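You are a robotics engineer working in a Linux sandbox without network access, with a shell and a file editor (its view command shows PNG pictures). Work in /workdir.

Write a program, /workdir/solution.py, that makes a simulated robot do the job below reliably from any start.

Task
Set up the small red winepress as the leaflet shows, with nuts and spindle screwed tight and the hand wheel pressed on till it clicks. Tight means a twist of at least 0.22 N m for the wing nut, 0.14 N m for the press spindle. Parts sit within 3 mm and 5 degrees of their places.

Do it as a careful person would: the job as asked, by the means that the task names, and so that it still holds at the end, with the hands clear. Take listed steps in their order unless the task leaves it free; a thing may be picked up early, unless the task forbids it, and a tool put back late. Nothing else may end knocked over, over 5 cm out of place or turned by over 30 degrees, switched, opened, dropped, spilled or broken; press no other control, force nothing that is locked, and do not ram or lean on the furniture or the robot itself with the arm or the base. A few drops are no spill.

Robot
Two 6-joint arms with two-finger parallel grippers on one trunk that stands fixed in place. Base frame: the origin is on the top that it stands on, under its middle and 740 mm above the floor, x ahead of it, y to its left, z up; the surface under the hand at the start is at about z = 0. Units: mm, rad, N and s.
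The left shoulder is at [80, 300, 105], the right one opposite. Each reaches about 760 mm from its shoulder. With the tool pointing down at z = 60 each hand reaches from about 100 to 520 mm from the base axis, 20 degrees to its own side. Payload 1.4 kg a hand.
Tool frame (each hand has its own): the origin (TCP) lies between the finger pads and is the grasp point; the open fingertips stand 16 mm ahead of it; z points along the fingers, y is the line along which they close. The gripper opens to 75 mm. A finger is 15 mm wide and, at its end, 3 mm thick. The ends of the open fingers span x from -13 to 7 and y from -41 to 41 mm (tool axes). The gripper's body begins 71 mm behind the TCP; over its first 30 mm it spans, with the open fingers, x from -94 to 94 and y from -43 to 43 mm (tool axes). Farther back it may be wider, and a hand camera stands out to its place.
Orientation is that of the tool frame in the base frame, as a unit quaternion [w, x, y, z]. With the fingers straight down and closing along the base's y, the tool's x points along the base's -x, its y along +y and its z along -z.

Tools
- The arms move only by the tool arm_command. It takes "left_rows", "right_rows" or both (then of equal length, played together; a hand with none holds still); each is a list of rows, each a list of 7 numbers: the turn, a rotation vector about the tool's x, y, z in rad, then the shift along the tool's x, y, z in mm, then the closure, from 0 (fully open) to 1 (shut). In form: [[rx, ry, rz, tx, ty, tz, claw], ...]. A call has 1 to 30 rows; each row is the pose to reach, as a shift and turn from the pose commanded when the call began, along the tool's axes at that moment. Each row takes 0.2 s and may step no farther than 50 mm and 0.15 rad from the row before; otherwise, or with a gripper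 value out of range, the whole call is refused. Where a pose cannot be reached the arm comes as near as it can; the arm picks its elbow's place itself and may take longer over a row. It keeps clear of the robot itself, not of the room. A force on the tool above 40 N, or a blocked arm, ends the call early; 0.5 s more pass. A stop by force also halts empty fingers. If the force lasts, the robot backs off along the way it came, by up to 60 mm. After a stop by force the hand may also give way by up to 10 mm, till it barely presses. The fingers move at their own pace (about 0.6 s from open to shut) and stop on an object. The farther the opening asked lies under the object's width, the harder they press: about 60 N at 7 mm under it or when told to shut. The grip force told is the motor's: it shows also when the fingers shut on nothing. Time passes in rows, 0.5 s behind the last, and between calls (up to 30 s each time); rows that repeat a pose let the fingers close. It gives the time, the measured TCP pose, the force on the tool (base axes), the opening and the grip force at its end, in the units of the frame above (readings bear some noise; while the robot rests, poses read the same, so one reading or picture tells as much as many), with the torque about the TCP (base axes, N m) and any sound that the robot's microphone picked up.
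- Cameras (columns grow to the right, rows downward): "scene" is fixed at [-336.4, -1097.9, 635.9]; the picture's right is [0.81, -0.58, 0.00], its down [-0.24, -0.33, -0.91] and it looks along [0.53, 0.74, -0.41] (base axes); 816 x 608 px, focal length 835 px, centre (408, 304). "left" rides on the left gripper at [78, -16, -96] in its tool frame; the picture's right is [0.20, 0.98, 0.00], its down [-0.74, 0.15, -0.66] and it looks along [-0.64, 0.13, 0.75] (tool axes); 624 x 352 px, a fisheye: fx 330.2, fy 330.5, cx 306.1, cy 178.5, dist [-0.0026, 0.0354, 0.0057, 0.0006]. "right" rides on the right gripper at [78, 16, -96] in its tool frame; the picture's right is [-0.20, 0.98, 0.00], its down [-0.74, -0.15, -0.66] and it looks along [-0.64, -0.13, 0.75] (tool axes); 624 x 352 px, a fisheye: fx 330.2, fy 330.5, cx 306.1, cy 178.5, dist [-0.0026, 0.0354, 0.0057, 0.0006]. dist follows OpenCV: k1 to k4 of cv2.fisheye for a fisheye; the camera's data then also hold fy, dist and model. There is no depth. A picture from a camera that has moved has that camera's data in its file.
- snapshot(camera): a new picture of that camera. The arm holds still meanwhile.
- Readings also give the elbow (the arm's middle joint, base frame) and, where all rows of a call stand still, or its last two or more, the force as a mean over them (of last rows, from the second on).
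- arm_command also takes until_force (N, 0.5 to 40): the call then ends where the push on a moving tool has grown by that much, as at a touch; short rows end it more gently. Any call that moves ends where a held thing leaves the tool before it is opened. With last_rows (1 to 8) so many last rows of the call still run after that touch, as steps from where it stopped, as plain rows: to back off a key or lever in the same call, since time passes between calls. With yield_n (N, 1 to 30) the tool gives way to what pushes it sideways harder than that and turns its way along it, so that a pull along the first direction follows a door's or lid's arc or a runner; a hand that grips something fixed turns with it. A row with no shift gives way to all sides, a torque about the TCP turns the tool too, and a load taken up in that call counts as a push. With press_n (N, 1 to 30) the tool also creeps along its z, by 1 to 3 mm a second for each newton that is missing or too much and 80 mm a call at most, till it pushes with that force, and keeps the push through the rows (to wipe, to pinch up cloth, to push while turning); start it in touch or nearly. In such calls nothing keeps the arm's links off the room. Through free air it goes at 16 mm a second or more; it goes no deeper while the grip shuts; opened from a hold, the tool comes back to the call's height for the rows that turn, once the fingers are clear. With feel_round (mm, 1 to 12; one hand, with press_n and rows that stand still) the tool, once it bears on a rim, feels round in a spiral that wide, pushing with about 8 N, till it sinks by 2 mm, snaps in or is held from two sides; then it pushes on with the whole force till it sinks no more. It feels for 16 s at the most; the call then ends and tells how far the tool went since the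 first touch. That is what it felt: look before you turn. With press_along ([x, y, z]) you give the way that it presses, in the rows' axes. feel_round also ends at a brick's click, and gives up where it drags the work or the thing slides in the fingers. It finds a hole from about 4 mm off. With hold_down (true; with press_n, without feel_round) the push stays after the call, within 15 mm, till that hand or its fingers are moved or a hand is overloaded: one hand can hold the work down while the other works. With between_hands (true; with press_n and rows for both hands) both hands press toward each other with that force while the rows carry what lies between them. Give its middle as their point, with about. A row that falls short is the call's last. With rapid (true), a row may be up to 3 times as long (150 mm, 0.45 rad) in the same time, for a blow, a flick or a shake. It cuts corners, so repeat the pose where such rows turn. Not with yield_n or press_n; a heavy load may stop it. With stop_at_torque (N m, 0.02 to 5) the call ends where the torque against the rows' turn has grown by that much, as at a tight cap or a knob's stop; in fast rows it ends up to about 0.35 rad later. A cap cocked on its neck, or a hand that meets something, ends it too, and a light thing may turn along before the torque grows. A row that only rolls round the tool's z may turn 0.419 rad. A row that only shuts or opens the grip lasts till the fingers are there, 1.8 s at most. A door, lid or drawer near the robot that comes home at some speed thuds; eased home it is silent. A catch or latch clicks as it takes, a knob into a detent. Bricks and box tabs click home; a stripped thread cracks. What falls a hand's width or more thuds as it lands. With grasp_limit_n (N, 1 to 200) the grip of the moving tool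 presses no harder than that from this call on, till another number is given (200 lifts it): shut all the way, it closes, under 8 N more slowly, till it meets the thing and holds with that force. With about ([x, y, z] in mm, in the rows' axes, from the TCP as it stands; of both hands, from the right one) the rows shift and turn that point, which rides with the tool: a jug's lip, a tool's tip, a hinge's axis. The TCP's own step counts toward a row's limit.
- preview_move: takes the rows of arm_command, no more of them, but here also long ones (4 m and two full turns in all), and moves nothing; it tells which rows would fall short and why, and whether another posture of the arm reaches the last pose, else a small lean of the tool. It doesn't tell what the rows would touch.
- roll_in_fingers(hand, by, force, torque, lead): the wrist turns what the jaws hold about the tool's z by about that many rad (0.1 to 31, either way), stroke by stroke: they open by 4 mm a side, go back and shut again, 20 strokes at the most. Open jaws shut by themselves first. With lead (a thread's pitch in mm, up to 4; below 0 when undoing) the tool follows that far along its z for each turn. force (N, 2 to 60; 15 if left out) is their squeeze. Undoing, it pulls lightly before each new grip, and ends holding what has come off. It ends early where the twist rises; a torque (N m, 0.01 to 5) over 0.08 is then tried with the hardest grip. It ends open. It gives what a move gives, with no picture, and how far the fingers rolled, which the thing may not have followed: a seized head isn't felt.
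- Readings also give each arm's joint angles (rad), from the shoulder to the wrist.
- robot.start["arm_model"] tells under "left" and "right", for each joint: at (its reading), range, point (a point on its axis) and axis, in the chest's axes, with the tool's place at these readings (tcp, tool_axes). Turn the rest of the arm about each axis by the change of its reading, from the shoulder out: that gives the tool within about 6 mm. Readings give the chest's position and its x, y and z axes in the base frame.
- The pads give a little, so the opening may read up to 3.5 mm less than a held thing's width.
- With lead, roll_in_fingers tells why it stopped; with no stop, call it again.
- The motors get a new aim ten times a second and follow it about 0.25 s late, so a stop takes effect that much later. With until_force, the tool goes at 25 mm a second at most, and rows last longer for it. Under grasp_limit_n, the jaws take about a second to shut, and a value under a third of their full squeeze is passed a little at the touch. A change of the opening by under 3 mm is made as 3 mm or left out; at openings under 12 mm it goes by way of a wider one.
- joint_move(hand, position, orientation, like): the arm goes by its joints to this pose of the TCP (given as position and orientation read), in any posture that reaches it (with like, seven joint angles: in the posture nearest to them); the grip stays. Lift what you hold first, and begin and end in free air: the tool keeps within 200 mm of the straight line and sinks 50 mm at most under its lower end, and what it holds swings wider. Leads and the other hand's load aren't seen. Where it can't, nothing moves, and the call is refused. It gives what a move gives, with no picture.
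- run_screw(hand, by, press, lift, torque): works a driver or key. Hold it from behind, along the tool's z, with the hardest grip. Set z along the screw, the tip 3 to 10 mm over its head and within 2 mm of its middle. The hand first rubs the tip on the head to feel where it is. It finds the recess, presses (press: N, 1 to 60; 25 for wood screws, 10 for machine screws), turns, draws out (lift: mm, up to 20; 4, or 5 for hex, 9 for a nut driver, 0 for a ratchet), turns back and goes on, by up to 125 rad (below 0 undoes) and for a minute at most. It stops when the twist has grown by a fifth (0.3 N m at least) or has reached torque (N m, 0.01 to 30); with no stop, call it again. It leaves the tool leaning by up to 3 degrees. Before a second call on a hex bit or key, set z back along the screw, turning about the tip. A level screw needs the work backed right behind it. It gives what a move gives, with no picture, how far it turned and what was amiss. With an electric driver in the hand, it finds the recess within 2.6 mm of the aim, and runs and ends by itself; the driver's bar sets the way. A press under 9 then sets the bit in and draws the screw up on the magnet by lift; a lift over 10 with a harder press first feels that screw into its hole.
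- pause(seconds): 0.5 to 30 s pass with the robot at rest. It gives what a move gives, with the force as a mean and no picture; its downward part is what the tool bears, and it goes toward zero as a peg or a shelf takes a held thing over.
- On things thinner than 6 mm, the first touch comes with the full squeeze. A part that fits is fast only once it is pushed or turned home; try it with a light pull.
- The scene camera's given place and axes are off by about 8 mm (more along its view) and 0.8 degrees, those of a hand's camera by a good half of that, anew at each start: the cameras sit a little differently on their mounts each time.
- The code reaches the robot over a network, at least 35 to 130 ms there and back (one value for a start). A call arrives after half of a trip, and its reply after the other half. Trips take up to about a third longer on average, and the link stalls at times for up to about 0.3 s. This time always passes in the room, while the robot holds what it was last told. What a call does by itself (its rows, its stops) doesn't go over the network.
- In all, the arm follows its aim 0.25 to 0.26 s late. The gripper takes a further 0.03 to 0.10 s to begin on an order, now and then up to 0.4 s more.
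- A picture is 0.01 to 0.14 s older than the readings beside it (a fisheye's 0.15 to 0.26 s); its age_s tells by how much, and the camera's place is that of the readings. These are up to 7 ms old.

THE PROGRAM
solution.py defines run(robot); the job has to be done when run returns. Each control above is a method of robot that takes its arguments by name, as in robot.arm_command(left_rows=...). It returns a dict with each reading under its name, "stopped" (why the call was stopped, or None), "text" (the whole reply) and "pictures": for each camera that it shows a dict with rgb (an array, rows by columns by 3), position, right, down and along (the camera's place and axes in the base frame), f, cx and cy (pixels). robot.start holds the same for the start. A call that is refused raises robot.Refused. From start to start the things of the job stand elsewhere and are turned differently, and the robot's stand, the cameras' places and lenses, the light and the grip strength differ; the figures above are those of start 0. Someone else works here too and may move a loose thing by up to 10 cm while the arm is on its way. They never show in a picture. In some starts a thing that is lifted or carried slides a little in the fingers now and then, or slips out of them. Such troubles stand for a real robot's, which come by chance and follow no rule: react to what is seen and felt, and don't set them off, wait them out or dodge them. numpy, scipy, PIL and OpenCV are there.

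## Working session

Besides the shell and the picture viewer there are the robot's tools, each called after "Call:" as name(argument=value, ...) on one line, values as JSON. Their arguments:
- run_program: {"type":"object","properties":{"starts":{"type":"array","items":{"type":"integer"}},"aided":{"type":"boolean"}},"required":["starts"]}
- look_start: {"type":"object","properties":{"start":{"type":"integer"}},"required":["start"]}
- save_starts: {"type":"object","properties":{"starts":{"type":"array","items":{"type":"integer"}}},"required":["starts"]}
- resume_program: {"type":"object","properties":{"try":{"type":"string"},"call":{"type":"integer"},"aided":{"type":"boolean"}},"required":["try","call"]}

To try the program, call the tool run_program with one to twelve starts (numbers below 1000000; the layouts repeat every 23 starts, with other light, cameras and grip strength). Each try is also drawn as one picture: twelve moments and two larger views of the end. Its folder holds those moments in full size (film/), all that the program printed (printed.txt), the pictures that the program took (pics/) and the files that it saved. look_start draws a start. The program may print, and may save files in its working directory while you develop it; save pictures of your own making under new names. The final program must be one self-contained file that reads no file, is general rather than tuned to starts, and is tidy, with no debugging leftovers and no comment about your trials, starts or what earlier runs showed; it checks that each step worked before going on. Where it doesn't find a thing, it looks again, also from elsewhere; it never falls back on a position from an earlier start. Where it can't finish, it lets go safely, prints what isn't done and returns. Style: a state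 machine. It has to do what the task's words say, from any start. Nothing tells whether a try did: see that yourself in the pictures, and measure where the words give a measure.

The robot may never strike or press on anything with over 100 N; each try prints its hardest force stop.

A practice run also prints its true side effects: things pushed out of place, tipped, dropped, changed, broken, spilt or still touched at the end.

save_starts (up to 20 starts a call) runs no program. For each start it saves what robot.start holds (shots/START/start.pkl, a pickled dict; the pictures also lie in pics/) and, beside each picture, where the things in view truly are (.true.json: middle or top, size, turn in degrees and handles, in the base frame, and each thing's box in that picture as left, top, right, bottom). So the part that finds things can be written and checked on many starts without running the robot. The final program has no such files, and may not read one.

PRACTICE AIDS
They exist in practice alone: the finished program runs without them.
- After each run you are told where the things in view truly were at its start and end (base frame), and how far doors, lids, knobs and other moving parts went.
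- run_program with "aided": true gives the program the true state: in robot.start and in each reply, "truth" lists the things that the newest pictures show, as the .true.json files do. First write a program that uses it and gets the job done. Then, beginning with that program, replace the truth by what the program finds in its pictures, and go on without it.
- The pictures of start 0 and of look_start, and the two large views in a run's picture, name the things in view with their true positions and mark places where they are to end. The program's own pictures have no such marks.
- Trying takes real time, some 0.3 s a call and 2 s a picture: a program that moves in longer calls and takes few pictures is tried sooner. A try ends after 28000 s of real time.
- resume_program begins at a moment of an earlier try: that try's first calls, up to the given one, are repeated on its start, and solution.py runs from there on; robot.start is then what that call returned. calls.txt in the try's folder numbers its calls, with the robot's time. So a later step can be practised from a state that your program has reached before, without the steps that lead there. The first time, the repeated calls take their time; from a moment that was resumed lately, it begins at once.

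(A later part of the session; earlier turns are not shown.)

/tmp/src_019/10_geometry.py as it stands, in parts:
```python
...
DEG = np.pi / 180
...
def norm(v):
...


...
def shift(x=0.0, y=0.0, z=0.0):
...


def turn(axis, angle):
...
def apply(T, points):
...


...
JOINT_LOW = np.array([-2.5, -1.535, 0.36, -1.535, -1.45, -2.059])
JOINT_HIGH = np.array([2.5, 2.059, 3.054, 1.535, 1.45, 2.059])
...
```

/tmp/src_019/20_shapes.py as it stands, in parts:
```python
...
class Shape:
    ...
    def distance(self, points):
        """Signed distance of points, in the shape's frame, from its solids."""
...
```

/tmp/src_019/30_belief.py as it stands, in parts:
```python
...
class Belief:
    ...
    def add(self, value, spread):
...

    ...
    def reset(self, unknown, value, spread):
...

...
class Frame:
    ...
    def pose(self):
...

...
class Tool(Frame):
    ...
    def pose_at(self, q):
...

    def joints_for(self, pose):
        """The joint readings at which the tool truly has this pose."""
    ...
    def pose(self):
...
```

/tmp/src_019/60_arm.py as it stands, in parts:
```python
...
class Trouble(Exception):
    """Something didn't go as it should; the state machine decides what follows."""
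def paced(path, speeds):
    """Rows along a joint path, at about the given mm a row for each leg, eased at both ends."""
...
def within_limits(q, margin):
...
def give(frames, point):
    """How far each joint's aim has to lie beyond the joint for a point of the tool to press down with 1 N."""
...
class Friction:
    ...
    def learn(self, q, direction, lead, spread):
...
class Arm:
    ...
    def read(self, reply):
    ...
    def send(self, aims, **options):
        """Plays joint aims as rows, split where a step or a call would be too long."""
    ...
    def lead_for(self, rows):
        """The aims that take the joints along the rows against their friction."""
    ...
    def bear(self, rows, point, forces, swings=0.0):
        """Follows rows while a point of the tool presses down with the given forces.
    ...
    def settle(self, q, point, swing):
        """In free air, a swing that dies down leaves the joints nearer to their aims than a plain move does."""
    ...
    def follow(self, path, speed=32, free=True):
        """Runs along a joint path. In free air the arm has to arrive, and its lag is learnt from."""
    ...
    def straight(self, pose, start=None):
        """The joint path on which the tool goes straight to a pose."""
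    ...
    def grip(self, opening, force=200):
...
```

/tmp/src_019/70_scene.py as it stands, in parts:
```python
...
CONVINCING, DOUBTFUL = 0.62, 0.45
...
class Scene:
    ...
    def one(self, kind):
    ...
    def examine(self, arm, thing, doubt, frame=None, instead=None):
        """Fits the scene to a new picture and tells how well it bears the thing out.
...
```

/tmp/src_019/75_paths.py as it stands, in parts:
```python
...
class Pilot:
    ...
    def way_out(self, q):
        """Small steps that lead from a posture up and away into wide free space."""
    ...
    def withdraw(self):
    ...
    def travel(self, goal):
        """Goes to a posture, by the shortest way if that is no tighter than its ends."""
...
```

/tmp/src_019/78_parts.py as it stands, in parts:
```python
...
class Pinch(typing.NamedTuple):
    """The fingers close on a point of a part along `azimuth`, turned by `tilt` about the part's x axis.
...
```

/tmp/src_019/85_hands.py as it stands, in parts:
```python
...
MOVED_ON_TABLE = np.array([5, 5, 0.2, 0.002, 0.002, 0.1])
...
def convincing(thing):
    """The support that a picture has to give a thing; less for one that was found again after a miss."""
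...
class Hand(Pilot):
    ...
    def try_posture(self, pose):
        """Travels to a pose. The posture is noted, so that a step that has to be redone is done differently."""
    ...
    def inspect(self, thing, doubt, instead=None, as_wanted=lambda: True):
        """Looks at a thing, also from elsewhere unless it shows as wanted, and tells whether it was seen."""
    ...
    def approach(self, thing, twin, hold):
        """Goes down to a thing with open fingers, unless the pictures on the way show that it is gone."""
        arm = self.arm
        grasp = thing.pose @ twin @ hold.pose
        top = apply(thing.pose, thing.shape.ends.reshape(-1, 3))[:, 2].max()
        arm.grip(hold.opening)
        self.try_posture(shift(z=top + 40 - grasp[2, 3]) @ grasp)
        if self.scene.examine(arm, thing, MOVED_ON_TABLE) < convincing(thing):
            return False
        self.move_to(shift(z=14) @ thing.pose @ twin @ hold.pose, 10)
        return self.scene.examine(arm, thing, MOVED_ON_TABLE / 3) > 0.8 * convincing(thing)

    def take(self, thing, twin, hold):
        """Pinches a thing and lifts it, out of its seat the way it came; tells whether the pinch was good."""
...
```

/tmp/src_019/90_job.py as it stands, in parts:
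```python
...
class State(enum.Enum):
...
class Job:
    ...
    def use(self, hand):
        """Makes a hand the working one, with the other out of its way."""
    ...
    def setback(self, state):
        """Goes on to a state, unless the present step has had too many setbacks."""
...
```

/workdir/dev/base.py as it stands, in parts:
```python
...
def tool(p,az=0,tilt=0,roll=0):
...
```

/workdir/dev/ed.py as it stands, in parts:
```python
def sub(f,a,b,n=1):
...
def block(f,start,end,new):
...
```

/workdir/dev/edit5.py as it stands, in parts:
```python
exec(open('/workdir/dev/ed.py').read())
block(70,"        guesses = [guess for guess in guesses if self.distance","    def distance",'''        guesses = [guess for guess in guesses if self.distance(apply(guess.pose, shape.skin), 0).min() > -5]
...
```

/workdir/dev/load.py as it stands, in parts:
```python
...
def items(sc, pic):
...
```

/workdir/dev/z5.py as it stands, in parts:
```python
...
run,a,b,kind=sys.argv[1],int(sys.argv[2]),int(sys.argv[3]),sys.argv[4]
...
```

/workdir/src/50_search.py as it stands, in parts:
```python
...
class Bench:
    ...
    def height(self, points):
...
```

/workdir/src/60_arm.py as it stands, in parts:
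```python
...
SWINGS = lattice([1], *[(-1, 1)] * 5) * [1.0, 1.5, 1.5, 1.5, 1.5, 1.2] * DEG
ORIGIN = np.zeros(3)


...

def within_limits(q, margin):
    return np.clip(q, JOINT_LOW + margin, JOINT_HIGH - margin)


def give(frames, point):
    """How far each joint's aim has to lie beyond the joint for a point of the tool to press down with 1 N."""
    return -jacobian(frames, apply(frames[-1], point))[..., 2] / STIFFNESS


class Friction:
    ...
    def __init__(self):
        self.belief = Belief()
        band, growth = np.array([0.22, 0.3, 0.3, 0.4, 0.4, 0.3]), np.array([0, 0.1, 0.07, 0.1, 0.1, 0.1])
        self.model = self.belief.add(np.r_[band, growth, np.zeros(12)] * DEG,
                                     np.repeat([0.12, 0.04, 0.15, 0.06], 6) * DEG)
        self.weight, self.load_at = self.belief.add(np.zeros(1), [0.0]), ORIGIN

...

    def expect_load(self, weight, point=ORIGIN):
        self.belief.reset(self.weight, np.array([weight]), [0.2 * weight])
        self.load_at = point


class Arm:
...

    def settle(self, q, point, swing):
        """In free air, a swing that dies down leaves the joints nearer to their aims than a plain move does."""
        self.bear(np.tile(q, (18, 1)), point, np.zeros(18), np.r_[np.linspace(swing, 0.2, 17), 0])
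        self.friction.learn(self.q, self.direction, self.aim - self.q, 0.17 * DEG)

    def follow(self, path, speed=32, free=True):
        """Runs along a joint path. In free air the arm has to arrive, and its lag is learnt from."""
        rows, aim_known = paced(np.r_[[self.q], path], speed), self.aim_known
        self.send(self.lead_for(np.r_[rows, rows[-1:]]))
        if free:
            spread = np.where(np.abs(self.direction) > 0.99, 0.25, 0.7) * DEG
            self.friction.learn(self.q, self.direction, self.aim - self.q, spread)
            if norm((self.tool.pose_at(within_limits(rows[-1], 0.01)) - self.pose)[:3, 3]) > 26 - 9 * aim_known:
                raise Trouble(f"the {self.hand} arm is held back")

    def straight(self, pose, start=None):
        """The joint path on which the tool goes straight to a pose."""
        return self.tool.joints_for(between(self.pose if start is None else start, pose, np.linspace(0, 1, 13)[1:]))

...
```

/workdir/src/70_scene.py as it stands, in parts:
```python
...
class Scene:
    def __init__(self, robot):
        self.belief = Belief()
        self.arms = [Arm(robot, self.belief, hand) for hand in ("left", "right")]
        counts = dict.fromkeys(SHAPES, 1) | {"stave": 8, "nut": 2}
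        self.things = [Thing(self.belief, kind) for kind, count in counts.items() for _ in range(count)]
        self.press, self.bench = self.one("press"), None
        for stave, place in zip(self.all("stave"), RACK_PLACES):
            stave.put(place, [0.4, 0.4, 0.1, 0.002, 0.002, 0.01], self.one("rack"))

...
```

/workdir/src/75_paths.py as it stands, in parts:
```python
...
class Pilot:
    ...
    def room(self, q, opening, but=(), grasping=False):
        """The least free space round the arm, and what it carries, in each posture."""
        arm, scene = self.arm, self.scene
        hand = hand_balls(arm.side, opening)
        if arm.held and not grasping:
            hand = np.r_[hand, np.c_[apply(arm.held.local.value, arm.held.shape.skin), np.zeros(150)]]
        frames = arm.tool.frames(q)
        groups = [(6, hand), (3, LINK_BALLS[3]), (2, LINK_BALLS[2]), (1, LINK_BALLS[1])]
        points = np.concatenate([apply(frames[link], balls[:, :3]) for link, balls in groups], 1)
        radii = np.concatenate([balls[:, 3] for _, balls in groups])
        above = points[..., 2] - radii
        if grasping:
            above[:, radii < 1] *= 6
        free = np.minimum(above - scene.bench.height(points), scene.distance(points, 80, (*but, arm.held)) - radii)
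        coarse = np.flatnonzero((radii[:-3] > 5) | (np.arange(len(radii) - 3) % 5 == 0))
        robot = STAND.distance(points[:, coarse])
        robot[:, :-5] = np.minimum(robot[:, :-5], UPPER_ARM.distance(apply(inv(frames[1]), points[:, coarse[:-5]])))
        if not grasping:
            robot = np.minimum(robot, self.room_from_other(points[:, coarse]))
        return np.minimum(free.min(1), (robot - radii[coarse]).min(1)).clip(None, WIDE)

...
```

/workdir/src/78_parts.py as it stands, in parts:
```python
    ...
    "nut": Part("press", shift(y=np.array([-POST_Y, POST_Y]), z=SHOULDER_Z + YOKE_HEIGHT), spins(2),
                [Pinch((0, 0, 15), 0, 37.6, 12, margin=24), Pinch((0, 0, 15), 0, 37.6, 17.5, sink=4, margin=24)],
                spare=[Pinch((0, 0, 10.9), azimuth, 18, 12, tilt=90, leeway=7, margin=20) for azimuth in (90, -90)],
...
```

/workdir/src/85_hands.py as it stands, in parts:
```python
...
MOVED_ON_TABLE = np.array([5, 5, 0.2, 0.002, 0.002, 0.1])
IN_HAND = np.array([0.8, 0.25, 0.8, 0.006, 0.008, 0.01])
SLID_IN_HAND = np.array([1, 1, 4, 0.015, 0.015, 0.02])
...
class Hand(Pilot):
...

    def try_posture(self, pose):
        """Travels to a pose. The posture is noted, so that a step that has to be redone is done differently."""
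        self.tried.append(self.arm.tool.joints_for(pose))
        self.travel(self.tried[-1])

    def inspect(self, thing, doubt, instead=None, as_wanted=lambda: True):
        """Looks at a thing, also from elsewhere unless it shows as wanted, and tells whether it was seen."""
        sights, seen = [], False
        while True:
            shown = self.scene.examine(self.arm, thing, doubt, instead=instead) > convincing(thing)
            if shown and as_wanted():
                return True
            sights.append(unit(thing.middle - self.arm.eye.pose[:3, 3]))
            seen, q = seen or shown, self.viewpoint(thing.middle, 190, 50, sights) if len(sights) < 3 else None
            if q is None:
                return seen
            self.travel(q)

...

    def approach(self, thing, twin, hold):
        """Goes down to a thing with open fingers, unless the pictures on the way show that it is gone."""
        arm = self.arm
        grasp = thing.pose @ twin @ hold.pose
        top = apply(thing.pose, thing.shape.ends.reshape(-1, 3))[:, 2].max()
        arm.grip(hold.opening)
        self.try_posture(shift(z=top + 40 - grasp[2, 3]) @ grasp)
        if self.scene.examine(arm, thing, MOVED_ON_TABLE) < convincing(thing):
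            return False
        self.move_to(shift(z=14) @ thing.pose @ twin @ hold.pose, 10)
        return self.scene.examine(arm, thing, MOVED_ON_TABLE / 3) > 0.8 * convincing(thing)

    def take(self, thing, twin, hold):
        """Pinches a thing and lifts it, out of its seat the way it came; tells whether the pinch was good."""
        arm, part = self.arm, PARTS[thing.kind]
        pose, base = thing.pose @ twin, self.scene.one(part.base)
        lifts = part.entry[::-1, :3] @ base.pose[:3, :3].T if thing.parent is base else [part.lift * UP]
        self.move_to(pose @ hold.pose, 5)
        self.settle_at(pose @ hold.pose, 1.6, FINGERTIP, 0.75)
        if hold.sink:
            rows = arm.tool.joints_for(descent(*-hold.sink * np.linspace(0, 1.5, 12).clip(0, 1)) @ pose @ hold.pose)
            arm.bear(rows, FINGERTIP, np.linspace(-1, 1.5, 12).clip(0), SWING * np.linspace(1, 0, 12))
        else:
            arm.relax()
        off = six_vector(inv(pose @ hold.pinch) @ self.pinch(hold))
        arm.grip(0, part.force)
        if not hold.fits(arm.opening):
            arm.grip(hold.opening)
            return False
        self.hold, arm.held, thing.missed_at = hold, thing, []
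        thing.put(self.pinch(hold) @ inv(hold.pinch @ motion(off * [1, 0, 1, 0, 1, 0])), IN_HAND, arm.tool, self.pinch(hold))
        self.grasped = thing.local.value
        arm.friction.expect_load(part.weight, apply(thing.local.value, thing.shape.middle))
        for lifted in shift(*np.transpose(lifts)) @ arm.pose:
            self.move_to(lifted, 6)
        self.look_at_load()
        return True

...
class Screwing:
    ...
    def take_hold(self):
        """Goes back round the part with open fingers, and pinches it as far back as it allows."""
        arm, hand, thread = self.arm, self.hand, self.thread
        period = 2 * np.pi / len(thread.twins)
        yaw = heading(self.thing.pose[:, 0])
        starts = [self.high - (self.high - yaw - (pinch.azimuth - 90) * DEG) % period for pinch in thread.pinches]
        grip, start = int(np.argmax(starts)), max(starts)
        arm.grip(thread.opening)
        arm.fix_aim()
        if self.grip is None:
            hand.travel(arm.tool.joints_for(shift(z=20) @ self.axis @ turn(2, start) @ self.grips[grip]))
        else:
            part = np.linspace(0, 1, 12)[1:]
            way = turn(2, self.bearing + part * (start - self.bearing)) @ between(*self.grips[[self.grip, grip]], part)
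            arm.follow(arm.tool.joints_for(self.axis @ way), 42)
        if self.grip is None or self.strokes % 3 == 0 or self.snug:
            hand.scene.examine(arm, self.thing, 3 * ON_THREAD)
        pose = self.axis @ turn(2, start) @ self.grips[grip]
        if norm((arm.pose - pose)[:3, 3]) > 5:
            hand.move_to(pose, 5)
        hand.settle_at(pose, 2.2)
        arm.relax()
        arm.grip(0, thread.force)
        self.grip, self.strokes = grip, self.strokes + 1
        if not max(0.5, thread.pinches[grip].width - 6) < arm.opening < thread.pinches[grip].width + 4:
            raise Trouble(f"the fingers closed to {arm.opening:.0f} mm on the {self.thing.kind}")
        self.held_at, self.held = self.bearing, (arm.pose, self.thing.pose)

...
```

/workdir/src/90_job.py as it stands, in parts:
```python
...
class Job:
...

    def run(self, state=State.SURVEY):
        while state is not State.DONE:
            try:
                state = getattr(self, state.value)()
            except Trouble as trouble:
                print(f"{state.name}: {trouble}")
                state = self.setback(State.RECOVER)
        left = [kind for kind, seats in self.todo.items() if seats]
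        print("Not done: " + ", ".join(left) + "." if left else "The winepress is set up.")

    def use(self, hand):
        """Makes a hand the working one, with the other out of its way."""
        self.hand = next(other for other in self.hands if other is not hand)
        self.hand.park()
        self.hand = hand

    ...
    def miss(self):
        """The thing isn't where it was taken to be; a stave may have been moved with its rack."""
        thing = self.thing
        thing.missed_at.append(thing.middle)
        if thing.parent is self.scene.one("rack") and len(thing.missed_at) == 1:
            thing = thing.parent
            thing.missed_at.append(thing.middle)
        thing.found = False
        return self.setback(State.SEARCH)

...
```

```bash
cd /workdir && cat dev/ed.py dev/cfg.json dev/job.py dev/t18.py dev/z1.py dev/z6.py dev/load.py; cat build.sh
```

```text
def sub(f,a,b,n=1):
    f='/workdir/src/'+[x for x in __import__('os').listdir('/workdir/src') if x.startswith(str(f))][0]
    s=open(f).read(); assert s.count(a)>=1,(f,a); open(f,'w').write(s.replace(a,b,n))
def block(f,start,end,new):
    f='/workdir/src/'+[x for x in __import__('os').listdir('/workdir/src') if x.startswith(str(f))][0]
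    s=open(f).read(); i=s.index(start); j=s.index(end,i+1) if end else len(s); open(f,'w').write(s[:i]+new+s[j:])
{"patience": 9, "resume": {}, "drops": {"2": [["stave", 2, 8]], "4": [["stave", 7, 10], ["wheel", 1, 8]], "8": [["stave", 1, 5], ["plunger", 1, 8]], "10": [["nut", 1, 8]], "11": [["stave", 4, 12], ["spindle", 1, 8]], "12": [["stave", 8, 6]]}}
# dev tail: logs, checkpoints, resume
import glob, traceback, json
CFG = json.load(open(os.environ.get('CFG', '/workdir/dev/cfg.json'))); json.dump(CFG, open('cfg.json', 'w'))
def _wrap(cls, name, after):
    f = getattr(cls, name)
    def g(s, *a, **k):
        r = f(s, *a, **k); after(s, r, *a, **k); return r
    setattr(cls, name, g)
def _rel(b, t): return fmt(inv(b.frame) @ t.pose @ inv(b.turned))
def _F(arm): return np.array(arm.reply[arm.hand + '_force'])
_wrap(Hand, 'line_up', lambda s, r, b, p: log('  lined', _rel(b, s.arm.held), 'want', fmt(p[:6]), 'F', _F(s.arm)))
_wrap(Hand, 'guide', lambda s, r, b, a, k: log('  guided', _rel(b, s.arm.held), 'want', fmt(k[-1][:6]), 'F', _F(s.arm), 'open', s.arm.opening))
_wrap(Hand, 'try_seat', lambda s, r, b, aim: log('  try_seat', r, aim[:2]))
_wrap(Hand, 'take', lambda s, r, t, tw, h: log('  took', r, s.arm.hand, 'open', s.arm.opening, 'w', h.width, 'pitch', round(h.pitch / DEG), 'grip', s.arm.reply[s.arm.hand + '_grip_force']))
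_wrap(Hand, 'let_go', lambda s, r, p: log('  let go'))
def _turned(s, r, angles, **k):
    log(f'   turn rows {len(angles)} got {(s.held_at-s.bearing)/DEG:.0f} twist {s.arm.twist:.2f} open {s.arm.opening:.1f} z {s.thing.pose[2,3]:.1f}', 'F', _F(s.arm), 'drift', (s.arm.pose - s.screwed(s.held_at - s.bearing) @ s.held[0])[:3, 3])
_wrap(Screwing, 'turn_through', _turned)
_wrap(Screwing, 'take_hold', lambda s, r: log(f'  stroke {s.strokes} grip {s.grip} at {(s.held_at-s.low)/DEG:.0f} open {s.arm.opening:.1f} twist {s.arm.twist:.2f}', truth(s.thing.kind, s.thing.middle)))
_read = Arm.read
KEYS = set()
def _read2(s, r):
    _read(s, r)
    new = set(r) - KEYS; KEYS.update(r)
    odd = [k for k in r if not k.startswith(('left_', 'right_', 'chest', 'left joints', 'right joints')) and k not in ('t', 'text', 'stopped', 'pictures', 'truth', 'stops so far')]
    if odd: log('   reply', {k: r[k] for k in odd})
Arm.read = _read2
def _now(job): return max(a.reply['t'] for a in job.scene.arms)
def dev_run(job, state):
    t0 = time.time()
    while state is not State.DONE:
        if state is State.CHOOSE or state is State.CLICK or (state is State.GRIP_THREAD and job.screwing is None):
            os.makedirs('ck', exist_ok=True); save((job, state, REC.n, REC.last), f'ck/{REC.n:04d}.pkl')
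            if job.kind in CFG.get('stop_after', []) and not job.todo[job.kind]: state = State.FINISH
        if state not in (State.GRIP_THREAD, State.RUN_DOWN):
            log(state.name, job.kind, f't {_now(job):.0f} real {time.time()-t0:.0f} cpu {time.process_time():.0f}')
        was = state
        try:
            state = getattr(job, state.value)()
        except Trouble as trouble:
            print(f'[{REC.n}] {state.name}: {trouble}'); log('TROUBLE', state.name, trouble)
            state = job.setback(State.RECOVER)
        if was is State.CHOOSE and state is State.FETCH:
            p = job.plan; log(f' plan {job.kind} {p.hand.arm.hand} cost {p.cost:.1f} w {p.hold.width} pitch {p.hold.pitch/DEG:.0f} spot {p.spot is not None} seat', fmt(job.seat))
        if was is State.CHECK and job.thing and job.berth:
            log('  sits', _rel(job.berth, job.thing), truth(job.kind, job.thing.middle))
        if job.setbacks > CFG.get('patience', 99) and state is not State.DONE and was is not State.FINISH: state = State.FINISH
    print('left', [k for k, v in job.todo.items() if v])
    print(f'calls {REC.n} t {_now(job):.0f} real {time.time()-t0:.0f} cpu {time.process_time():.0f}')
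def _mark(r): return (r.get('t'), str(r.get('left_joint angles')), str(r.get('right_joint angles')))
_put = Recorder.put
def _put2(s, name, k, r):
    _put(s, name, k, r)
    if isinstance(r, dict): s.last = _mark(r)
Recorder.put = _put2
def run(robot):
    robot = Recorder(robot)
    try:
        if robot.start.get('t', 1) > 0.5:
            job, state, robot.n, _ = restore('/workdir/runs/' + CFG['resume'][str(START)], robot)
            for a in job.scene.arms: a.robot = robot
        else: job, state = Job(robot), State.SURVEY
        dev_run(job, state)
    except Exception:
        print(f'[{robot.n}] CRASH', traceback.format_exc()[-900:])
# drops on purpose, to practise the recovery
DROPS = [tuple(d) for d in CFG.get('drops', {}).get(str(START), [])]; COUNT = {}
_insert = Hand.insert
def _insert2(s, berth):
    arm = s.arm; kind = arm.held.kind; COUNT[kind] = COUNT.get(kind, 0) + 1
    d = [d for d in DROPS if d[0] == kind and d[1] == COUNT[kind]]
    if not d: return _insert(s, berth)
    robot = arm.robot
    class Dropper:
        Refused = robot.Refused
        def __getattr__(_, n): return getattr(robot, n)
        def arm_command(_, **k):
            rows = k[arm.hand + '_rows']
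            if len(rows) < 14: return robot.arm_command(**k)
            rows = rows[:min(d[0][2], len(rows) - 6) + 2]
            for r in rows[-3:]: r[6] = 0.0
            arm.robot = robot; arm.read(robot.arm_command(**{arm.hand + '_rows': rows})); arm.forget_aim(); arm.grip(0)
            raise Trouble('dropped on purpose')
    arm.robot = Dropper()
    try: _insert(s, berth)
    finally: arm.robot = robot
Hand.insert = _insert2
_locate = Scene.locate
def _locate2(s, thing, top, rests, least):
    _locate(s, thing, top, rests, least)
    if len(rests) > 1 or thing.missed_at: log(' locate', thing.kind, thing.found, thing.middle, 'z axis', thing.pose[:3, 2], truth(thing.kind, thing.middle))
Scene.locate = _locate2
exec(open('/workdir/dev/load.py').read())
for run in sys.argv[1:]:
    sc=restore(f'/workdir/v/{run}.scene');pil=[Hand(sc,a) for a in sc.arms];pl=Planner(sc,pil);out=[];t0=time.time()
    for kind,part in PARTS.items():
        seats=list(part.seats)
        while seats:
            things=[t for t in sc.all(kind) if not t.seated];seat=seats.pop(pl.hardest(things[0],seats))
            for it in range(4):
                t1=time.time();p=pl.plan(things,seat)
                if p is None:
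                    t=things[0];d=pl.drag(t);out.append(f'{kind[:4]} NONE(end {len(pl.endings(things[0],seat))})'+(f' drag {d[0].arm.hand[0]} {norm(d[2]):.0f} p{np.arccos(-d[1][2,2])/DEG:.0f}' if d else ' NODRAG'))
                    if not d: break
                    t.put(shift(*d[2])@t.pose,ON_TABLE);continue
                t=p.thing;out.append(f'{kind[:2]} {p.hand.arm.hand[0]}{p.hold.pitch/DEG:.0f}{"w" if p.hold.width==26 else ""} {p.cost:.1f}'+('' if p.spot is None else '>>')+(f' ({time.time()-t1:.0f}s)' if time.time()-t1>5 else ''))
                if p.spot is None: break
                t.put(p.spot,ON_TABLE)
            b=sc.one(part.base)
            if kind in THREADS:
                t.put(b.pose@seat@shift(z=part.course[-1,2]),ON_TABLE,b);w=pl.window(t);out.append(f'WIN {w[0].arm.hand[0]} p{np.arccos(-w[1][0][2,2])/DEG:.0f} {(w[3]-w[2])/DEG:.0f}')
            t.put(b.pose@seat,ON_TABLE,b);t.seated=True
    h,T=pl.thumb(t);web=apply(t.pose,WEB_TOP*UP);q=h.arm.tool.joints_for(shift(*web)@T);bend=give(h.arm.tool.frames(q),FINGER_EDGE)
    out.append(f'THUMB {h.arm.hand[0]} p{np.arccos(-T[2,2])/DEG:.0f} az{heading(T[:,2])/DEG:.0f} F{(CLICK_FORCES*(joint_room(q+CLICK_FORCES[:,None]*bend)>0.01)).max()} {bend*30}')
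    print(run,f'{time.time()-t0:.0f}s',sc.press.pose[:2,3],', '.join(out),flush=True)
exec(open('/workdir/dev/load.py').read())
run,n=sys.argv[1:3]
job,state,_,_=restore(f'/workdir/runs/{run}/ck/{int(n):04d}.pkl')
sc,pl=job.scene,job.planner
kind=next(k for k,s in job.todo.items() if s);seat=job.todo[kind][0]
things=[t for t in sc.all(kind) if not t.seated]
E=pl.endings(things[0],seat)
print(kind,len(E),[(h.arm.hand[0],hd.width,hd.sink,round(hd.pitch/DEG),round(s,1)) for h,hd,s in E])
for t in things:
    print(t.middle,t.pose[:3,2],t.known,t.parent,'best',pl.best_pick(t,t.pose,E).cost)
    L=pl.first_legs(t);print(' legs',[(l.hand.arm.hand[0],l.hold.width,l.hold.sink,round(l.hold.pitch/DEG),round(l.cost,1)) for l in L])
    print(' detour',pl.detour(t,E))
exec(open('/workdir/dev/load.py').read())
run,n,m=sys.argv[1],int(sys.argv[2]),int(sys.argv[3])
job,state,_,_=restore(f'/workdir/runs/{run}/ck/{n:04d}.pkl')
job.choose();p=job.plan;arm=p.hand.arm
grasp=p.thing.pose@p.twin@p.hold.pose
top=apply(p.thing.pose,p.thing.shape.ends.reshape(-1,3))[:,2].max()
hov=shift(z=top+40-grasp[2,3])@grasp
q=arm.tool.joints_for(hov);print('grasp',grasp[:3,3],'top',top,'q',q,'room',joint_room(q),'reaches',arm.tool.pose_at(within_limits(q,.02))[:3,3],'nominal',forward(q,arm.side)[:3,3])
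for i,(nn,k,r) in enumerate(readlog(run)):
    if i==m: q2=arm.joints(r);print(q2,(q2-q)/DEG,arm.tool.pose_at(q2)[:3,3],r[arm.hand+'_position']);break
print(arm.friction.model.value.reshape(4,6)/DEG, arm.friction.weight.value)
import glob, pickle, sys, time
for _f in sorted(glob.glob('/workdir/src/*.py')): exec(compile(open(_f).read(), _f, 'exec'))
np.set_printoptions(precision=2, suppress=True, linewidth=200)
def readlog(run):
    run = '/workdir/runs/' + run
    with open(run + '/log.pkl', 'rb') as f:
        while True:
            try: n, k, r = pickle.load(f)
            except Exception: return
            if isinstance(r, dict):
                for p in (r.get('pictures') or {}).values(): p['rgb'] = cv2.imdecode(p['rgb'], 1)
            yield n, k, r
def crop(im, cx, cy, w, h, z, lab='', gain=1.0):
    M = np.float32([[z, 0, -(cx - w / 2) * z + (z - 1) / 2], [0, z, -(cy - h / 2) * z + (z - 1) / 2]])
    o = cv2.warpAffine(im, M, (int(w * z), int(h * z)), flags=cv2.INTER_CUBIC)
    if gain != 1: o = (255 * (o / 255.) ** (1 / gain)).astype(np.uint8)
    o = np.ascontiguousarray(o[..., ::-1]); cv2.putText(o, str(lab), (3, 16), 0, .55, (0, 255, 255), 2); return o
def grid(ims, cols, out='/workdir/v/a.png', scale=1):
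    h = max(i.shape[0] for i in ims); w = max(i.shape[1] for i in ims); rows = -(-len(ims) // cols); S = np.zeros((rows * h, cols * w, 3), np.uint8)
    for k, i in enumerate(ims): r, c = divmod(k, cols); S[r * h:r * h + i.shape[0], c * w:c * w + i.shape[1]] = i
    cv2.imwrite(out, S if scale == 1 else cv2.resize(S, None, fx=scale, fy=scale, interpolation=cv2.INTER_AREA))
class Replay:
    class Refused(Exception): pass
    class End(BaseException): pass
    def __init__(s, run, stop=1e9):
        s.it = readlog(run); s.start = next(s.it)[2]; s.truth = {}; s.n = 0; s.stop = stop; s.note(s.start)
    def note(s, r):
        for t in r.get('truth') or []: s.truth[(t['name'].split()[-1], *t['centre'][:2])] = t
    def __getattr__(s, name):
        if name.startswith('__'): raise AttributeError(name)
        def call(**k):
            s.n += 1
            n, k0, r = next(s.it, (None,) * 3)
            if n != name or s.n > s.stop: raise s.End(f'call {s.n}: {name} vs {n}')
            if isinstance(r, str): raise s.Refused(r)
            s.note(r); return r
        return call
def draw(pic, items, z=2, gain=1.2, box=None, lab=''):
    x0, y0, w, h = box or (0, 0, *pic.size); im = crop(pic.rgb, x0 + w / 2, y0 + h / 2, w, h, z, lab, gain)
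    for i, (sh, T) in enumerate(items):
        P, *_ = outline(sh, T, 5 / z / 330); P = apply(T, P); P = P[pic.inside(pic.project(P))]
        for j, (o, U) in enumerate(items):
            if j != i: P = P[~hidden(P, apply(U, o.triangles))]
        for u, v in (pic.project(P) - [x0, y0] + .5) * z - .5: cv2.rectangle(im, (int(u), int(v)), (int(u) + 1, int(v) + (z > 2)), (0, 255, 0), -1)
    return im
def items(sc, pic):
    into = inv(pic.eye.pose); M = inv(pic.eye.local.value)
    return [(t.shape, into @ t.pose) for t in sc.things if t.known] + [(FINGERS[s], M @ shift(y=s * pic.opening / 2)) for s in (1, -1)]
exec(open('/workdir/dev/keep.py').read())
#!/bin/bash
# ./build.sh            -> final program ; ./build.sh dev/x.py ... -> with dev tails
cd /workdir
out=${OUT:-solution.py}
: > $out
first=1
for f in src/*.py "$@"; do
  [ $first = 1 ] || printf '\n\n' >> $out
  first=0
  cat $f >> $out
done
python3 -m py_compile $out && wc -l $out
```

```bash
cd /workdir && cat > /tmp/e1.py <<'EOF'
exec(open('/workdir/dev/ed.py').read())
# 1 hover
block(85,"    def try_posture(self, pose):","    def inspect(self",'''    def try_posture(self, pose):
        """Travels to a pose. The posture is noted, so that a step that has to be redone is done differently."""
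        self.tried.append(self.arm.tool.joints_for(pose))
        self.travel(self.tried[-1])

    def hover_over(self, pose):
        """Travels to where the way out from a pose comes into wide free space."""
        self.travel(self.way_out(within_limits(self.arm.tool.joints_for(pose), 0.02))[-1])

''')
block(85,"    def approach(self, thing, twin, hold):","    def take(self",'''    def approach(self, thing, twin, hold):
        """Goes down to a thing with open fingers, unless the pictures on the way show that it is gone."""
        doubt = MOVED_ON_TABLE + LEANING * (thing.parent is not None)
        self.arm.grip(hold.opening)
        self.hover_over(shift(z=14) @ thing.pose @ twin @ hold.pose)
        if self.scene.examine(self.arm, thing, doubt) <= DOUBTFUL:
            return False
        self.try_posture(shift(z=14) @ thing.pose @ twin @ hold.pose)
        return self.scene.examine(self.arm, thing, doubt / 3) > 0.8 * convincing(thing)

''')
sub(85,"IN_HAND = np.array([0.8,","LEANING = np.array([0, 0, 0, 0.04, 0.04, 0])\nIN_HAND = np.array([0.8,")
sub(85,"hand.travel(arm.tool.joints_for(shift(z=20) @ self.axis @ turn(2, start) @ self.grips[grip]))","hand.hover_over(self.axis @ turn(2, start) @ self.grips[grip])")
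# 3
sub(78,"Pinch((0, 0, 15), 0, 37.6, 17.5, sink=4, margin=24)","Pinch((0, 0, 15), 0, 37.6, 17.5, sink=4)")
EOF
python3 /tmp/e1.py; cat dev/keep.py dev/dbg.py dev/rec.py | head -150
```

```text
import pickle, io
def _names():
    g = globals(); m = {id(v): ('g', k) for k, v in g.items() if isinstance(v, (type, Shape))}
    m.update({id(v): ('s', k) for k, v in SHAPES.items()})
    m.update({id(v): ('p', k) for k, v in g.get('PARTS', {}).items()}); return m
def save(obj, path):
    m = _names()
    class P(pickle.Pickler):
        def persistent_id(s, o):
            if type(o).__name__ in ('Recorder', 'Replay', 'Fake') : return ('r', 0)
            return m.get(id(o))
    with open(path, 'wb') as f: P(f).dump(obj)
def restore(path, robot=None):
    class U(pickle.Unpickler):
        def persistent_load(s, p): return robot if p[0] == 'r' else {'g': globals(), 's': SHAPES, 'p': globals().get('PARTS')}[p[0]][p[1]]
    with open(path, 'rb') as f: return U(f).load()
# dev helpers: overlays of every examined picture, checkpoints
def _crop(im, cx, cy, w, h, z, lab='', gain=1.0):
    M = np.float32([[z, 0, -(cx - w / 2) * z + (z - 1) / 2], [0, z, -(cy - h / 2) * z + (z - 1) / 2]])
    o = cv2.warpAffine(im, M, (int(w * z), int(h * z)), flags=cv2.INTER_CUBIC)
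    return np.ascontiguousarray((255 * (o / 255.) ** (1 / gain)).astype(np.uint8)[..., ::-1])
LOGF = None
def log(*a):
    global LOGF
    LOGF = LOGF or open('dev.txt', 'w')
    print(f'[{REC.n}]', *a, file=LOGF, flush=True)
def fmt(T):
    v = six_vector(T) if np.ndim(T) == 2 else T
    return '(' + ' '.join(f'{x:.1f}' for x in v[:3]) + ' | ' + ' '.join(f'{x/DEG:.1f}' for x in v[3:]) + ')'
_snap = Arm.snapshot
def _snapshot(s, eye=None):
    global LAST
    LAST = _snap(s, eye); return LAST
Arm.snapshot = _snapshot
def overlay(sc, pic, name):
    im = _crop(pic.rgb, 312, 176, 624, 352, 2, gain=1.25)
    for sg in sc.sightings([pic], sc.parts(), 2):
        if sg.edges.count:
            for u, v in (sg.edges.uv + .5) * 2 - .5: cv2.rectangle(im, (int(u), int(v)), (int(u) + 1, int(v) + 1), (0, 255, 0), -1)
    cv2.putText(im, f'{REC.n} {name}', (330, 60), 0, .8, (0, 255, 255), 2); os.makedirs('ov', exist_ok=True)
    cv2.imwrite(f'ov/{REC.n:04d}.jpg', im, [cv2.IMWRITE_JPEG_QUALITY, 90])
_exam = Scene.examine
def _examine(s, arm, thing, *a, **k):
    l0, t0 = thing.local.value, arm.pose; r = _exam(s, arm, thing, *a, **k)
    log(f' examine {thing.kind} sup {r:.2f} moved', fmt(inv(l0) @ thing.local.value), 'tool', fmt(inv(t0) @ arm.pose)); overlay(s, LAST, thing.kind); return r
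Scene.examine = _examine
def truth(kind, near):
    for r in reversed(REC.truths):
        L = [t for t in r if kind in t['name'].split()[-1]]
        if L:
            t = min(L, key=lambda t: norm(np.array(t['centre']) - near)); return t['centre'], t['yaw'], t['tilt']
START = int(os.getcwd().split('start')[-1].split('_')[0])
import pickle, time, os, sys
np.set_printoptions(precision=2, suppress=True, linewidth=200)
class Recorder:
    def __init__(s, robot):
        s.r = robot; s.start = robot.start; s.Refused = robot.Refused; s.n = 0; s.truths = []; globals()['REC'] = s; s.f = open('log.pkl', 'wb'); s.put('start', {}, robot.start); s.wait = 0
    def put(s, name, k, r):
        if isinstance(r, dict) and r.get('pictures'):
            r = {**r, 'pictures': {c: {**p, 'rgb': cv2.imencode('.png', p['rgb'], [cv2.IMWRITE_PNG_COMPRESSION, 1])[1]} for c, p in r['pictures'].items()}}
        pickle.dump((name, k, r), s.f); s.f.flush()
    def __getattr__(s, name):
        def call(**k):
            s.n += 1; t = time.time()
            try: r = getattr(s.r, name)(**k)
            except s.Refused as e:
                s.put(name, k, str(e)); print('REFUSED', name, e); raise
            s.wait += time.time() - t
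            s.put(name, k, r)
            if r.get('truth'): s.truths = s.truths[-5:] + [r['truth']]
            if r.get('stopped'): print('STOPPED', s.n, name, r['stopped'])
            return r
        return call
```

```bash
cd /workdir && cp /tmp/src_019/85_hands.py /tmp/85_019.py && diff /tmp/85_019.py src/85_hands.py | head -5; cp /tmp/85_019.py src/85_hands.py && cat > /tmp/e2.py <<'EOF'
exec(open('/workdir/dev/ed.py').read())
# 1 elbow
block(60,"def within_limits(q, margin):","def give(",'''def within_limits(q, margin):
    """The nearest posture that the joints allow. Where the elbow can't stretch enough, its neighbours make up for it."""
    lack = np.maximum(0, JOINT_LOW[2] + margin - q[..., 2:3])
    return np.clip(q + lack * [0, -0.49, 1, -0.51, 0, 0], JOINT_LOW + margin, JOINT_HIGH - margin)


''')
# 6 lean
sub(85,"IN_HAND = np.array([0.8,","LEANING = np.array([0, 0, 0, 0.04, 0.04, 0])\nIN_HAND = np.array([0.8,")
sub(85,"""        arm.grip(hold.opening)
        self.try_posture(shift(z=top + 40 - grasp[2, 3]) @ grasp)
        if self.scene.examine(arm, thing, MOVED_ON_TABLE) < convincing(thing):
            return False
""","""        doubt = MOVED_ON_TABLE + LEANING * (thing.parent is not None)
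        arm.grip(hold.opening)
        self.try_posture(shift(z=top + 40 - grasp[2, 3]) @ grasp)
        if self.scene.examine(arm, thing, doubt) <= DOUBTFUL:
            return False
""")
sub(85,"return self.scene.examine(arm, thing, MOVED_ON_TABLE / 3) > 0.8 * convincing(thing)","return self.scene.examine(arm, thing, doubt / 3) > 0.8 * convincing(thing)")
EOF
python3 /tmp/e2.py; grep -n "sink=4" src/78_parts.py; for r in runs/018* runs/019*; do grep -h -A3 "^\[[0-9]*\] FETCH" $r/dev.txt | grep examine | awk '{print $3, $5}' ; done | awk '{k=$1; v=$2; if (v<0.7) print k, v}' | sort | uniq -c | awk '{printf "%s %s x%s; ", $2, $3, $1}'
```

```text
5a6
> LEANING = np.array([0, 0, 0, 0.04, 0.04, 0])
49a51,54
>     def hover_over(self, pose):
>         """Travels to where the way out from a pose comes into wide free space."""
132:                [Pinch((0, 0, 15), 0, 37.6, 12, margin=24), Pinch((0, 0, 15), 0, 37.6, 17.5, sink=4)],
nut 0.02 x1; nut 0.03 x1; nut 0.05 x1; nut 0.62 x1; nut 0.66 x1; parcel 0.53 x1; parcel 0.59 x1; parcel 0.62 x1; parcel 0.68 x1; ring 0.04 x2; spindle 0.68 x1; stave 0.18 x1; stave 0.19 x1; stave 0.21 x1; stave 0.22 x1; stave 0.24 x1; stave 0.26 x1; stave 0.33 x1; stave 0.34 x1; stave 0.35 x1; stave 0.36 x1; stave 0.45 x1; stave 0.49 x1; stave 0.56 x1; stave 0.58 x1; stave 0.62 x1; stave 0.63 x1; stave 0.66 x2; stave 0.68 x1; stave 0.69 x3; yoke 0.30 x1; 
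```

```bash
cd /workdir && cat > /tmp/e3.py <<'EOF'
exec(open('/workdir/dev/ed.py').read())
sub(85,"        doubt = MOVED_ON_TABLE + LEANING * (thing.parent is not None)\n","        doubt, least = MOVED_ON_TABLE + LEANING * (thing.parent is not None), 0.77 * convincing(thing)\n")
sub(85,"if self.scene.examine(arm, thing, doubt) <= DOUBTFUL:","if self.scene.examine(arm, thing, doubt) < least:")
sub(85,"doubt / 3) > 0.8 * convincing(thing)","doubt / 3) > least")
# 2 lost things
sub(70,'self.press, self.bench = self.one("press"), None','self.press, self.bench, self.searching = self.one("press"), None, False')
sub(75,'''        """The least free space round the arm, and what it carries, in each posture."""''','''        """The least free space round the arm, and what it carries, in each posture.

        A thing that is being searched for may stand anywhere, so the height over the table counts less then.
        """''')
sub(75,'''        free = np.minimum(above - scene.bench.height(points), scene.distance(points, 80, (*but, arm.held)) - radii)
''','''        above = np.minimum(above - scene.bench.height(points), above / (5 if scene.searching else 1))
        free = np.minimum(above, scene.distance(points, 80, (*but, arm.held)) - radii)
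''')
block(90,"    def run(self, state=State.SURVEY):","    def use(self",'''    def run(self):
        state = State.SURVEY
        while state is not State.DONE:
            state = self.step(state)
        left = [kind for kind, seats in self.todo.items() if seats]
        print("Not done: " + ", ".join(left) + "." if left else "The winepress is set up.")

    def step(self, state):
        self.scene.searching = state is State.SEARCH
        try:
            return getattr(self, state.value)()
        except Trouble as trouble:
            print(f"{state.name}: {trouble}")
            return self.setback(State.RECOVER)

''')
sub(90,'''        thing = self.thing
        thing.missed_at.append(thing.middle)
        if thing.parent is''','''        thing = self.thing
        self.hand.withdraw()
        thing.missed_at.append(thing.middle)
        if thing.parent is''')
# 4 blocked
block(60,"    def settle(self, q, point, swing):","    def follow(",'''    def settle(self, q, point, swing):
        """In free air, a swing that dies down leaves the joints nearer to their aims than a plain move does."""
        self.bear(np.tile(q, (18, 1)), point, np.zeros(18), np.r_[np.linspace(swing, 0.2, 17), 0])
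        if norm(apply(self.tool.pose_at(q), point) - apply(self.pose, point)) < SETTLED:
            self.friction.learn(self.q, self.direction, self.aim - self.q, 0.17 * DEG)

''')
sub(60,"ORIGIN = np.zeros(3)\n","SETTLED = 6.0\nORIGIN = np.zeros(3)\n")
EOF
python3 /tmp/e3.py; grep -h "lined" runs/018*/dev.txt runs/019*/dev.txt | python3 -c "
import sys,re,numpy as np
E=[]
for l in sys.stdin:
    a=[np.array([float(x) for x in m.replace('|','').split()]) for m in re.findall(r'\(([^)]*)\)',l)]
    E.append(np.linalg.norm((a[0]-a[1])[:3]))
E=np.sort(E);print(len(E),np.percentile(E,[50,90,97]),E[-12:])
"; sed -n 1,60p dev/z5.py
```

```text
304 [ 0.85440037  2.85020798 11.37658532] [ 6.10819122  6.16927873 11.89159367 12.51638926 12.59722192 13.73098685
 14.73770674 14.90536816 15.23318745 15.33916556 16.51938256 17.31184566]
import sys; sys.path.insert(0,'/workdir/dev')
from truths import *
run,a,b,kind=sys.argv[1],int(sys.argv[2]),int(sys.argv[3]),sys.argv[4]
L=load(run);last=None
for i,(n,k,r) in enumerate(L):
    if a<=i<=b and isinstance(r,dict) and n!='snapshot':
        h='left' if 'left_rows' in k or k.get('hand')=='left' or k.get('camera')=='left' else 'right'
        T=[(*map(int,t['centre']),int(t['yaw']),t['tilt']) for t in r.get('truth',[]) if kind in t['name'] and t['centre'][2]<90]
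        print(i,n[:4],h[0],len(k.get(h+'_rows',[])),r[h+'_position'],'F',r[h+'_force'],r.get('heard') or '',T if T!=last else '');last=T
```

```bash
cd /workdir && python3 - <<'EOF'
import glob,re,numpy as np
for f in sorted(glob.glob('runs/018*/dev.txt')+glob.glob('runs/019*/dev.txt')):
    L=open(f).read().split('\n');kind=None
    for i,l in enumerate(L):
        if ' plan ' in l: kind=l.split()[2]
        if 'lined' in l:
            a=[np.array([float(x) for x in m.replace('|','').split()]) for m in re.findall(r'\(([^)]*)\)',l)]
            e=np.linalg.norm((a[0]-a[1])[:3])
            if e>3.5: print(f[5:16],kind,l[:110])
EOF
```

```text
018_start0/ ring [100]   lined (-1.7 0.3 3.8 | 0.2 0.5 0.0) want (0.0 0.0 7.0 | 0.0 0.0 0.0) F [ 0.7 -0.5 -2.9]
018_start0/ stave [310]   lined (1.1 -0.6 28.9 | -0.3 0.1 0.3) want (0.0 0.0 25.5 | 0.0 0.0 0.0) F [-1.1  0.4 -1.1]
018_start13 spindle [803]   lined (0.1 -0.4 16.4 | -0.3 -0.6 0.3) want (-0.6 0.5 20.8 | 0.0 0.0 0.0) F [ 0.4  0.9 -3.3]
018_start21 yoke [472]   lined (0.5 -1.5 23.6 | 0.2 -0.7 0.3) want (0.0 0.0 29.5 | 0.0 0.0 0.0) F [ 2.1 -3.3 -2. ]
018_start5/ ring [160]   lined (-1.8 -1.7 5.8 | -0.6 0.7 0.0) want (2.1 0.8 7.0 | 0.0 0.0 0.0) F [-2.  -3.4 -3.3]
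018_start9/ stave [373]   lined (2.1 -0.1 31.3 | -0.3 -0.8 0.3) want (0.0 0.0 25.5 | 0.0 0.0 0.0) F [-1.7  1.4 -1.3]
019_start10 stave [271]   lined (-8.4 -4.4 37.0 | -1.5 2.1 -0.5) want (0.0 0.0 25.5 | 0.0 0.0 0.0) F [-0.9 -0.2  2.2]
019_start10 stave [280]   lined (-11.2 -4.9 37.2 | -1.7 2.4 -0.6) want (-1.2 1.1 25.5 | 0.0 0.0 0.0) F [ 0.5 -0.7  5.9]
019_start10 stave [289]   lined (-9.2 -5.1 36.5 | -1.3 2.4 -0.7) want (0.2 -2.3 25.5 | 0.0 0.0 0.0) F [-1.3  0.2  5.2]
019_start10 stave [298]   lined (-6.9 -5.8 35.2 | -1.9 2.1 -0.4) want (1.7 2.2 25.5 | 0.0 0.0 0.0) F [-0.5  0.6  6.1]
019_start10 stave [307]   lined (-13.0 -7.6 35.0 | -1.7 2.1 -0.2) want (-3.2 -0.6 25.5 | 0.0 0.0 0.0) F [ 0.8 -2.5  9.6]
019_start10 stave [316]   lined (-5.2 -7.8 34.8 | -1.4 2.0 -0.3) want (3.0 -1.9 25.5 | 0.0 0.0 0.0) F [-0.6 -0.8  9.8]
019_start10 stave [325]   lined (-6.2 -10.7 33.4 | -2.9 1.3 0.3) want (-1.0 3.8 25.5 | 0.0 0.0 0.0) F [ 1.3 -2.4 11.3]
019_start10 stave [334]   lined (-11.4 -8.9 30.7 | -1.5 1.9 -0.7) want (-2.0 -3.8 25.5 | 0.0 0.0 0.0) F [-0.7 -2.3  8.9]
019_start10 stave [343]   lined (0.0 -7.8 32.7 | -2.0 1.2 0.1) want (4.3 1.6 25.5 | 0.0 0.0 0.0) F [ 0.8 -0.5 12.9]
019_start10 stave [352]   lined (-10.8 -8.3 29.2 | -2.2 1.3 -0.3) want (-4.4 1.8 25.5 | 0.0 0.0 0.0) F [ 0.4 -1.6 10.7]
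019_start6/ parcel [145]   lined (0.6 -1.7 8.1 | -0.3 -0.3 0.0) want (0.0 0.0 4.0 | 0.0 0.0 0.0) F [ 1.2  0.2 -0.1]
019_start6/ stave [401]   lined (-2.4 -0.8 29.3 | -0.4 0.7 0.1) want (0.0 0.0 25.5 | 0.0 0.0 0.0) F [ 0.1 -0.6 -0.1]
019_start8/ stave [188]   lined (-3.3 0.9 21.0 | 0.4 0.4 -0.1) want (0.0 0.0 25.5 | 0.0 0.0 0.0) F [-1.7 -0.5 -1.4]
```

```bash
cd /workdir && cat > /tmp/e4.py <<'EOF'
exec(open('/workdir/dev/ed.py').read())
sub(60,"SETTLED = 6.0\n","")
sub(60,"ORIGIN = np.zeros(3)\n",'''USUAL_LEAD = np.r_[0.22, 0.3, 0.3, 0.4, 0.4, 0.3, 0, 0.1, 0.07, 0.1, 0.1, 0.1, np.zeros(12)] * DEG
LEAD_SPREAD = np.repeat([0.12, 0.04, 0.15, 0.06], 6) * DEG
ORIGIN = np.zeros(3)
''')
block(60,"        band, growth = np.array(","        self.weight, self.load_at","        self.model = self.belief.add(USUAL_LEAD, LEAD_SPREAD)\n")
sub(60,"    def expect_load(self",'''    def forget(self):
        self.belief.reset(self.model, USUAL_LEAD, LEAD_SPREAD)

    def expect_load(self''')
block(60,"    def settle(self, q, point, swing):","    def straight(",'''    def arrive(self, q, leeway, spread):
        """Learns from the lag at the end of a move in free air, unless the tool is more than `leeway` off."""
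        if norm((self.tool.pose_at(within_limits(q, 0.01)) - self.pose)[:3, 3]) > leeway + 9 * (not self.aim_known):
            self.friction.forget()
            raise Trouble(f"the {self.hand} arm is held back")
        self.friction.learn(self.q, self.direction, self.aim - self.q, spread)

    def settle(self, q, point, swing):
        """In free air, a swing that dies down leaves the joints nearer to their aims than a plain move does."""
        self.bear(np.tile(q, (18, 1)), point, np.zeros(18), np.r_[np.linspace(swing, 0.2, 17), 0])
        self.arrive(q, 10, 0.17 * DEG)

    def follow(self, path, speed=32, free=True):
        """Runs along a joint path, through free air or in touch with something."""
        rows = paced(np.r_[[self.q], path], speed)
        self.send(self.lead_for(np.r_[rows, rows[-1:]]))
        if free:
            self.arrive(rows[-1], 17, np.where(np.abs(self.direction) > 0.99, 0.25, 0.7) * DEG)

''')
EOF
python3 /tmp/e4.py; grep -c "held back" runs/01[5-9]*/dev.txt | grep -v ":0"; grep -h -B2 "held back" runs/01[5-8]*/dev.txt | cut -c1-170 | head -30
```

```text
runs/018_start21/dev.txt:2
runs/018_start3/dev.txt:2
runs/018_start5/dev.txt:10
runs/018_start7/dev.txt:2
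runs/019_start10/dev.txt:15
runs/019_start12/dev.txt:1
[436]  examine yoke sup 1.24 moved (-0.0 0.1 0.0 | -0.0 0.0 -0.1) tool (-0.4 -0.9 0.1 | -0.0 0.0 0.1)
[438]  examine yoke sup 1.13 moved (0.3 0.1 0.0 | -0.0 0.0 -0.1) tool (0.2 0.1 -0.2 | -0.1 0.0 0.1)
[442] TROUBLE FETCH the right arm is held back
[442] RECOVER yoke t 1059 real 1380 cpu 140
[443] TROUBLE RECOVER the right arm is held back
--
[56] INSERT beaker t 140 real 210 cpu 30
[58]  examine beaker sup 0.92 moved (0.9 4.8 1.4 | -1.0 -0.3 0.2) tool (2.1 0.1 0.8 | -0.1 0.3 -0.1)
[60] TROUBLE INSERT the right arm is held back
--
[61] INSERT beaker t 154 real 227 cpu 31
[63]  examine beaker sup 0.85 moved (-0.4 0.6 0.3 | 0.2 0.5 -0.2) tool (0.8 0.9 0.6 | -0.1 -0.0 0.3)
[65] TROUBLE INSERT the right arm is held back
--
[74]  examine ring sup 1.07 moved (-0.0 -0.3 -0.0 | 0.0 -0.0 -0.0) tool (-0.6 -2.1 -1.3 | 0.4 -0.1 0.0)
[76]  examine ring sup 1.05 moved (-0.0 -0.0 -0.0 | -0.0 -0.0 -0.1) tool (0.7 -0.4 0.0 | 0.0 0.1 0.1)
[81] TROUBLE FETCH the right arm is held back
[81] RECOVER ring t 198 real 285 cpu 34
[82] TROUBLE RECOVER the right arm is held back
[82] RECOVER ring t 200 real 287 cpu 34
[83] TROUBLE RECOVER the right arm is held back
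--
[175]   guided (0.9 12.1 3.7 | 2.5 -0.2 -0.0) want (0.0 0.0 -1.0 | 0.0 0.0 0.0) F [-0.6  0.3  0.9] open 18.5
[177]   let go
[178] TROUBLE SET_DOWN the right arm is held back
--
[181]  examine ring sup 1.11 moved (1.5 0.2 0.0 | 0.0 0.0 -0.2) tool (2.0 0.5 0.6 | -0.1 0.3 0.0)
[183]  examine ring sup 1.10 moved (-0.2 0.3 -0.0 | 0.0 0.0 -0.1) tool (0.9 0.1 0.0 | 0.1 0.1 0.1)
[184] TROUBLE FETCH the right arm is held back
--
```

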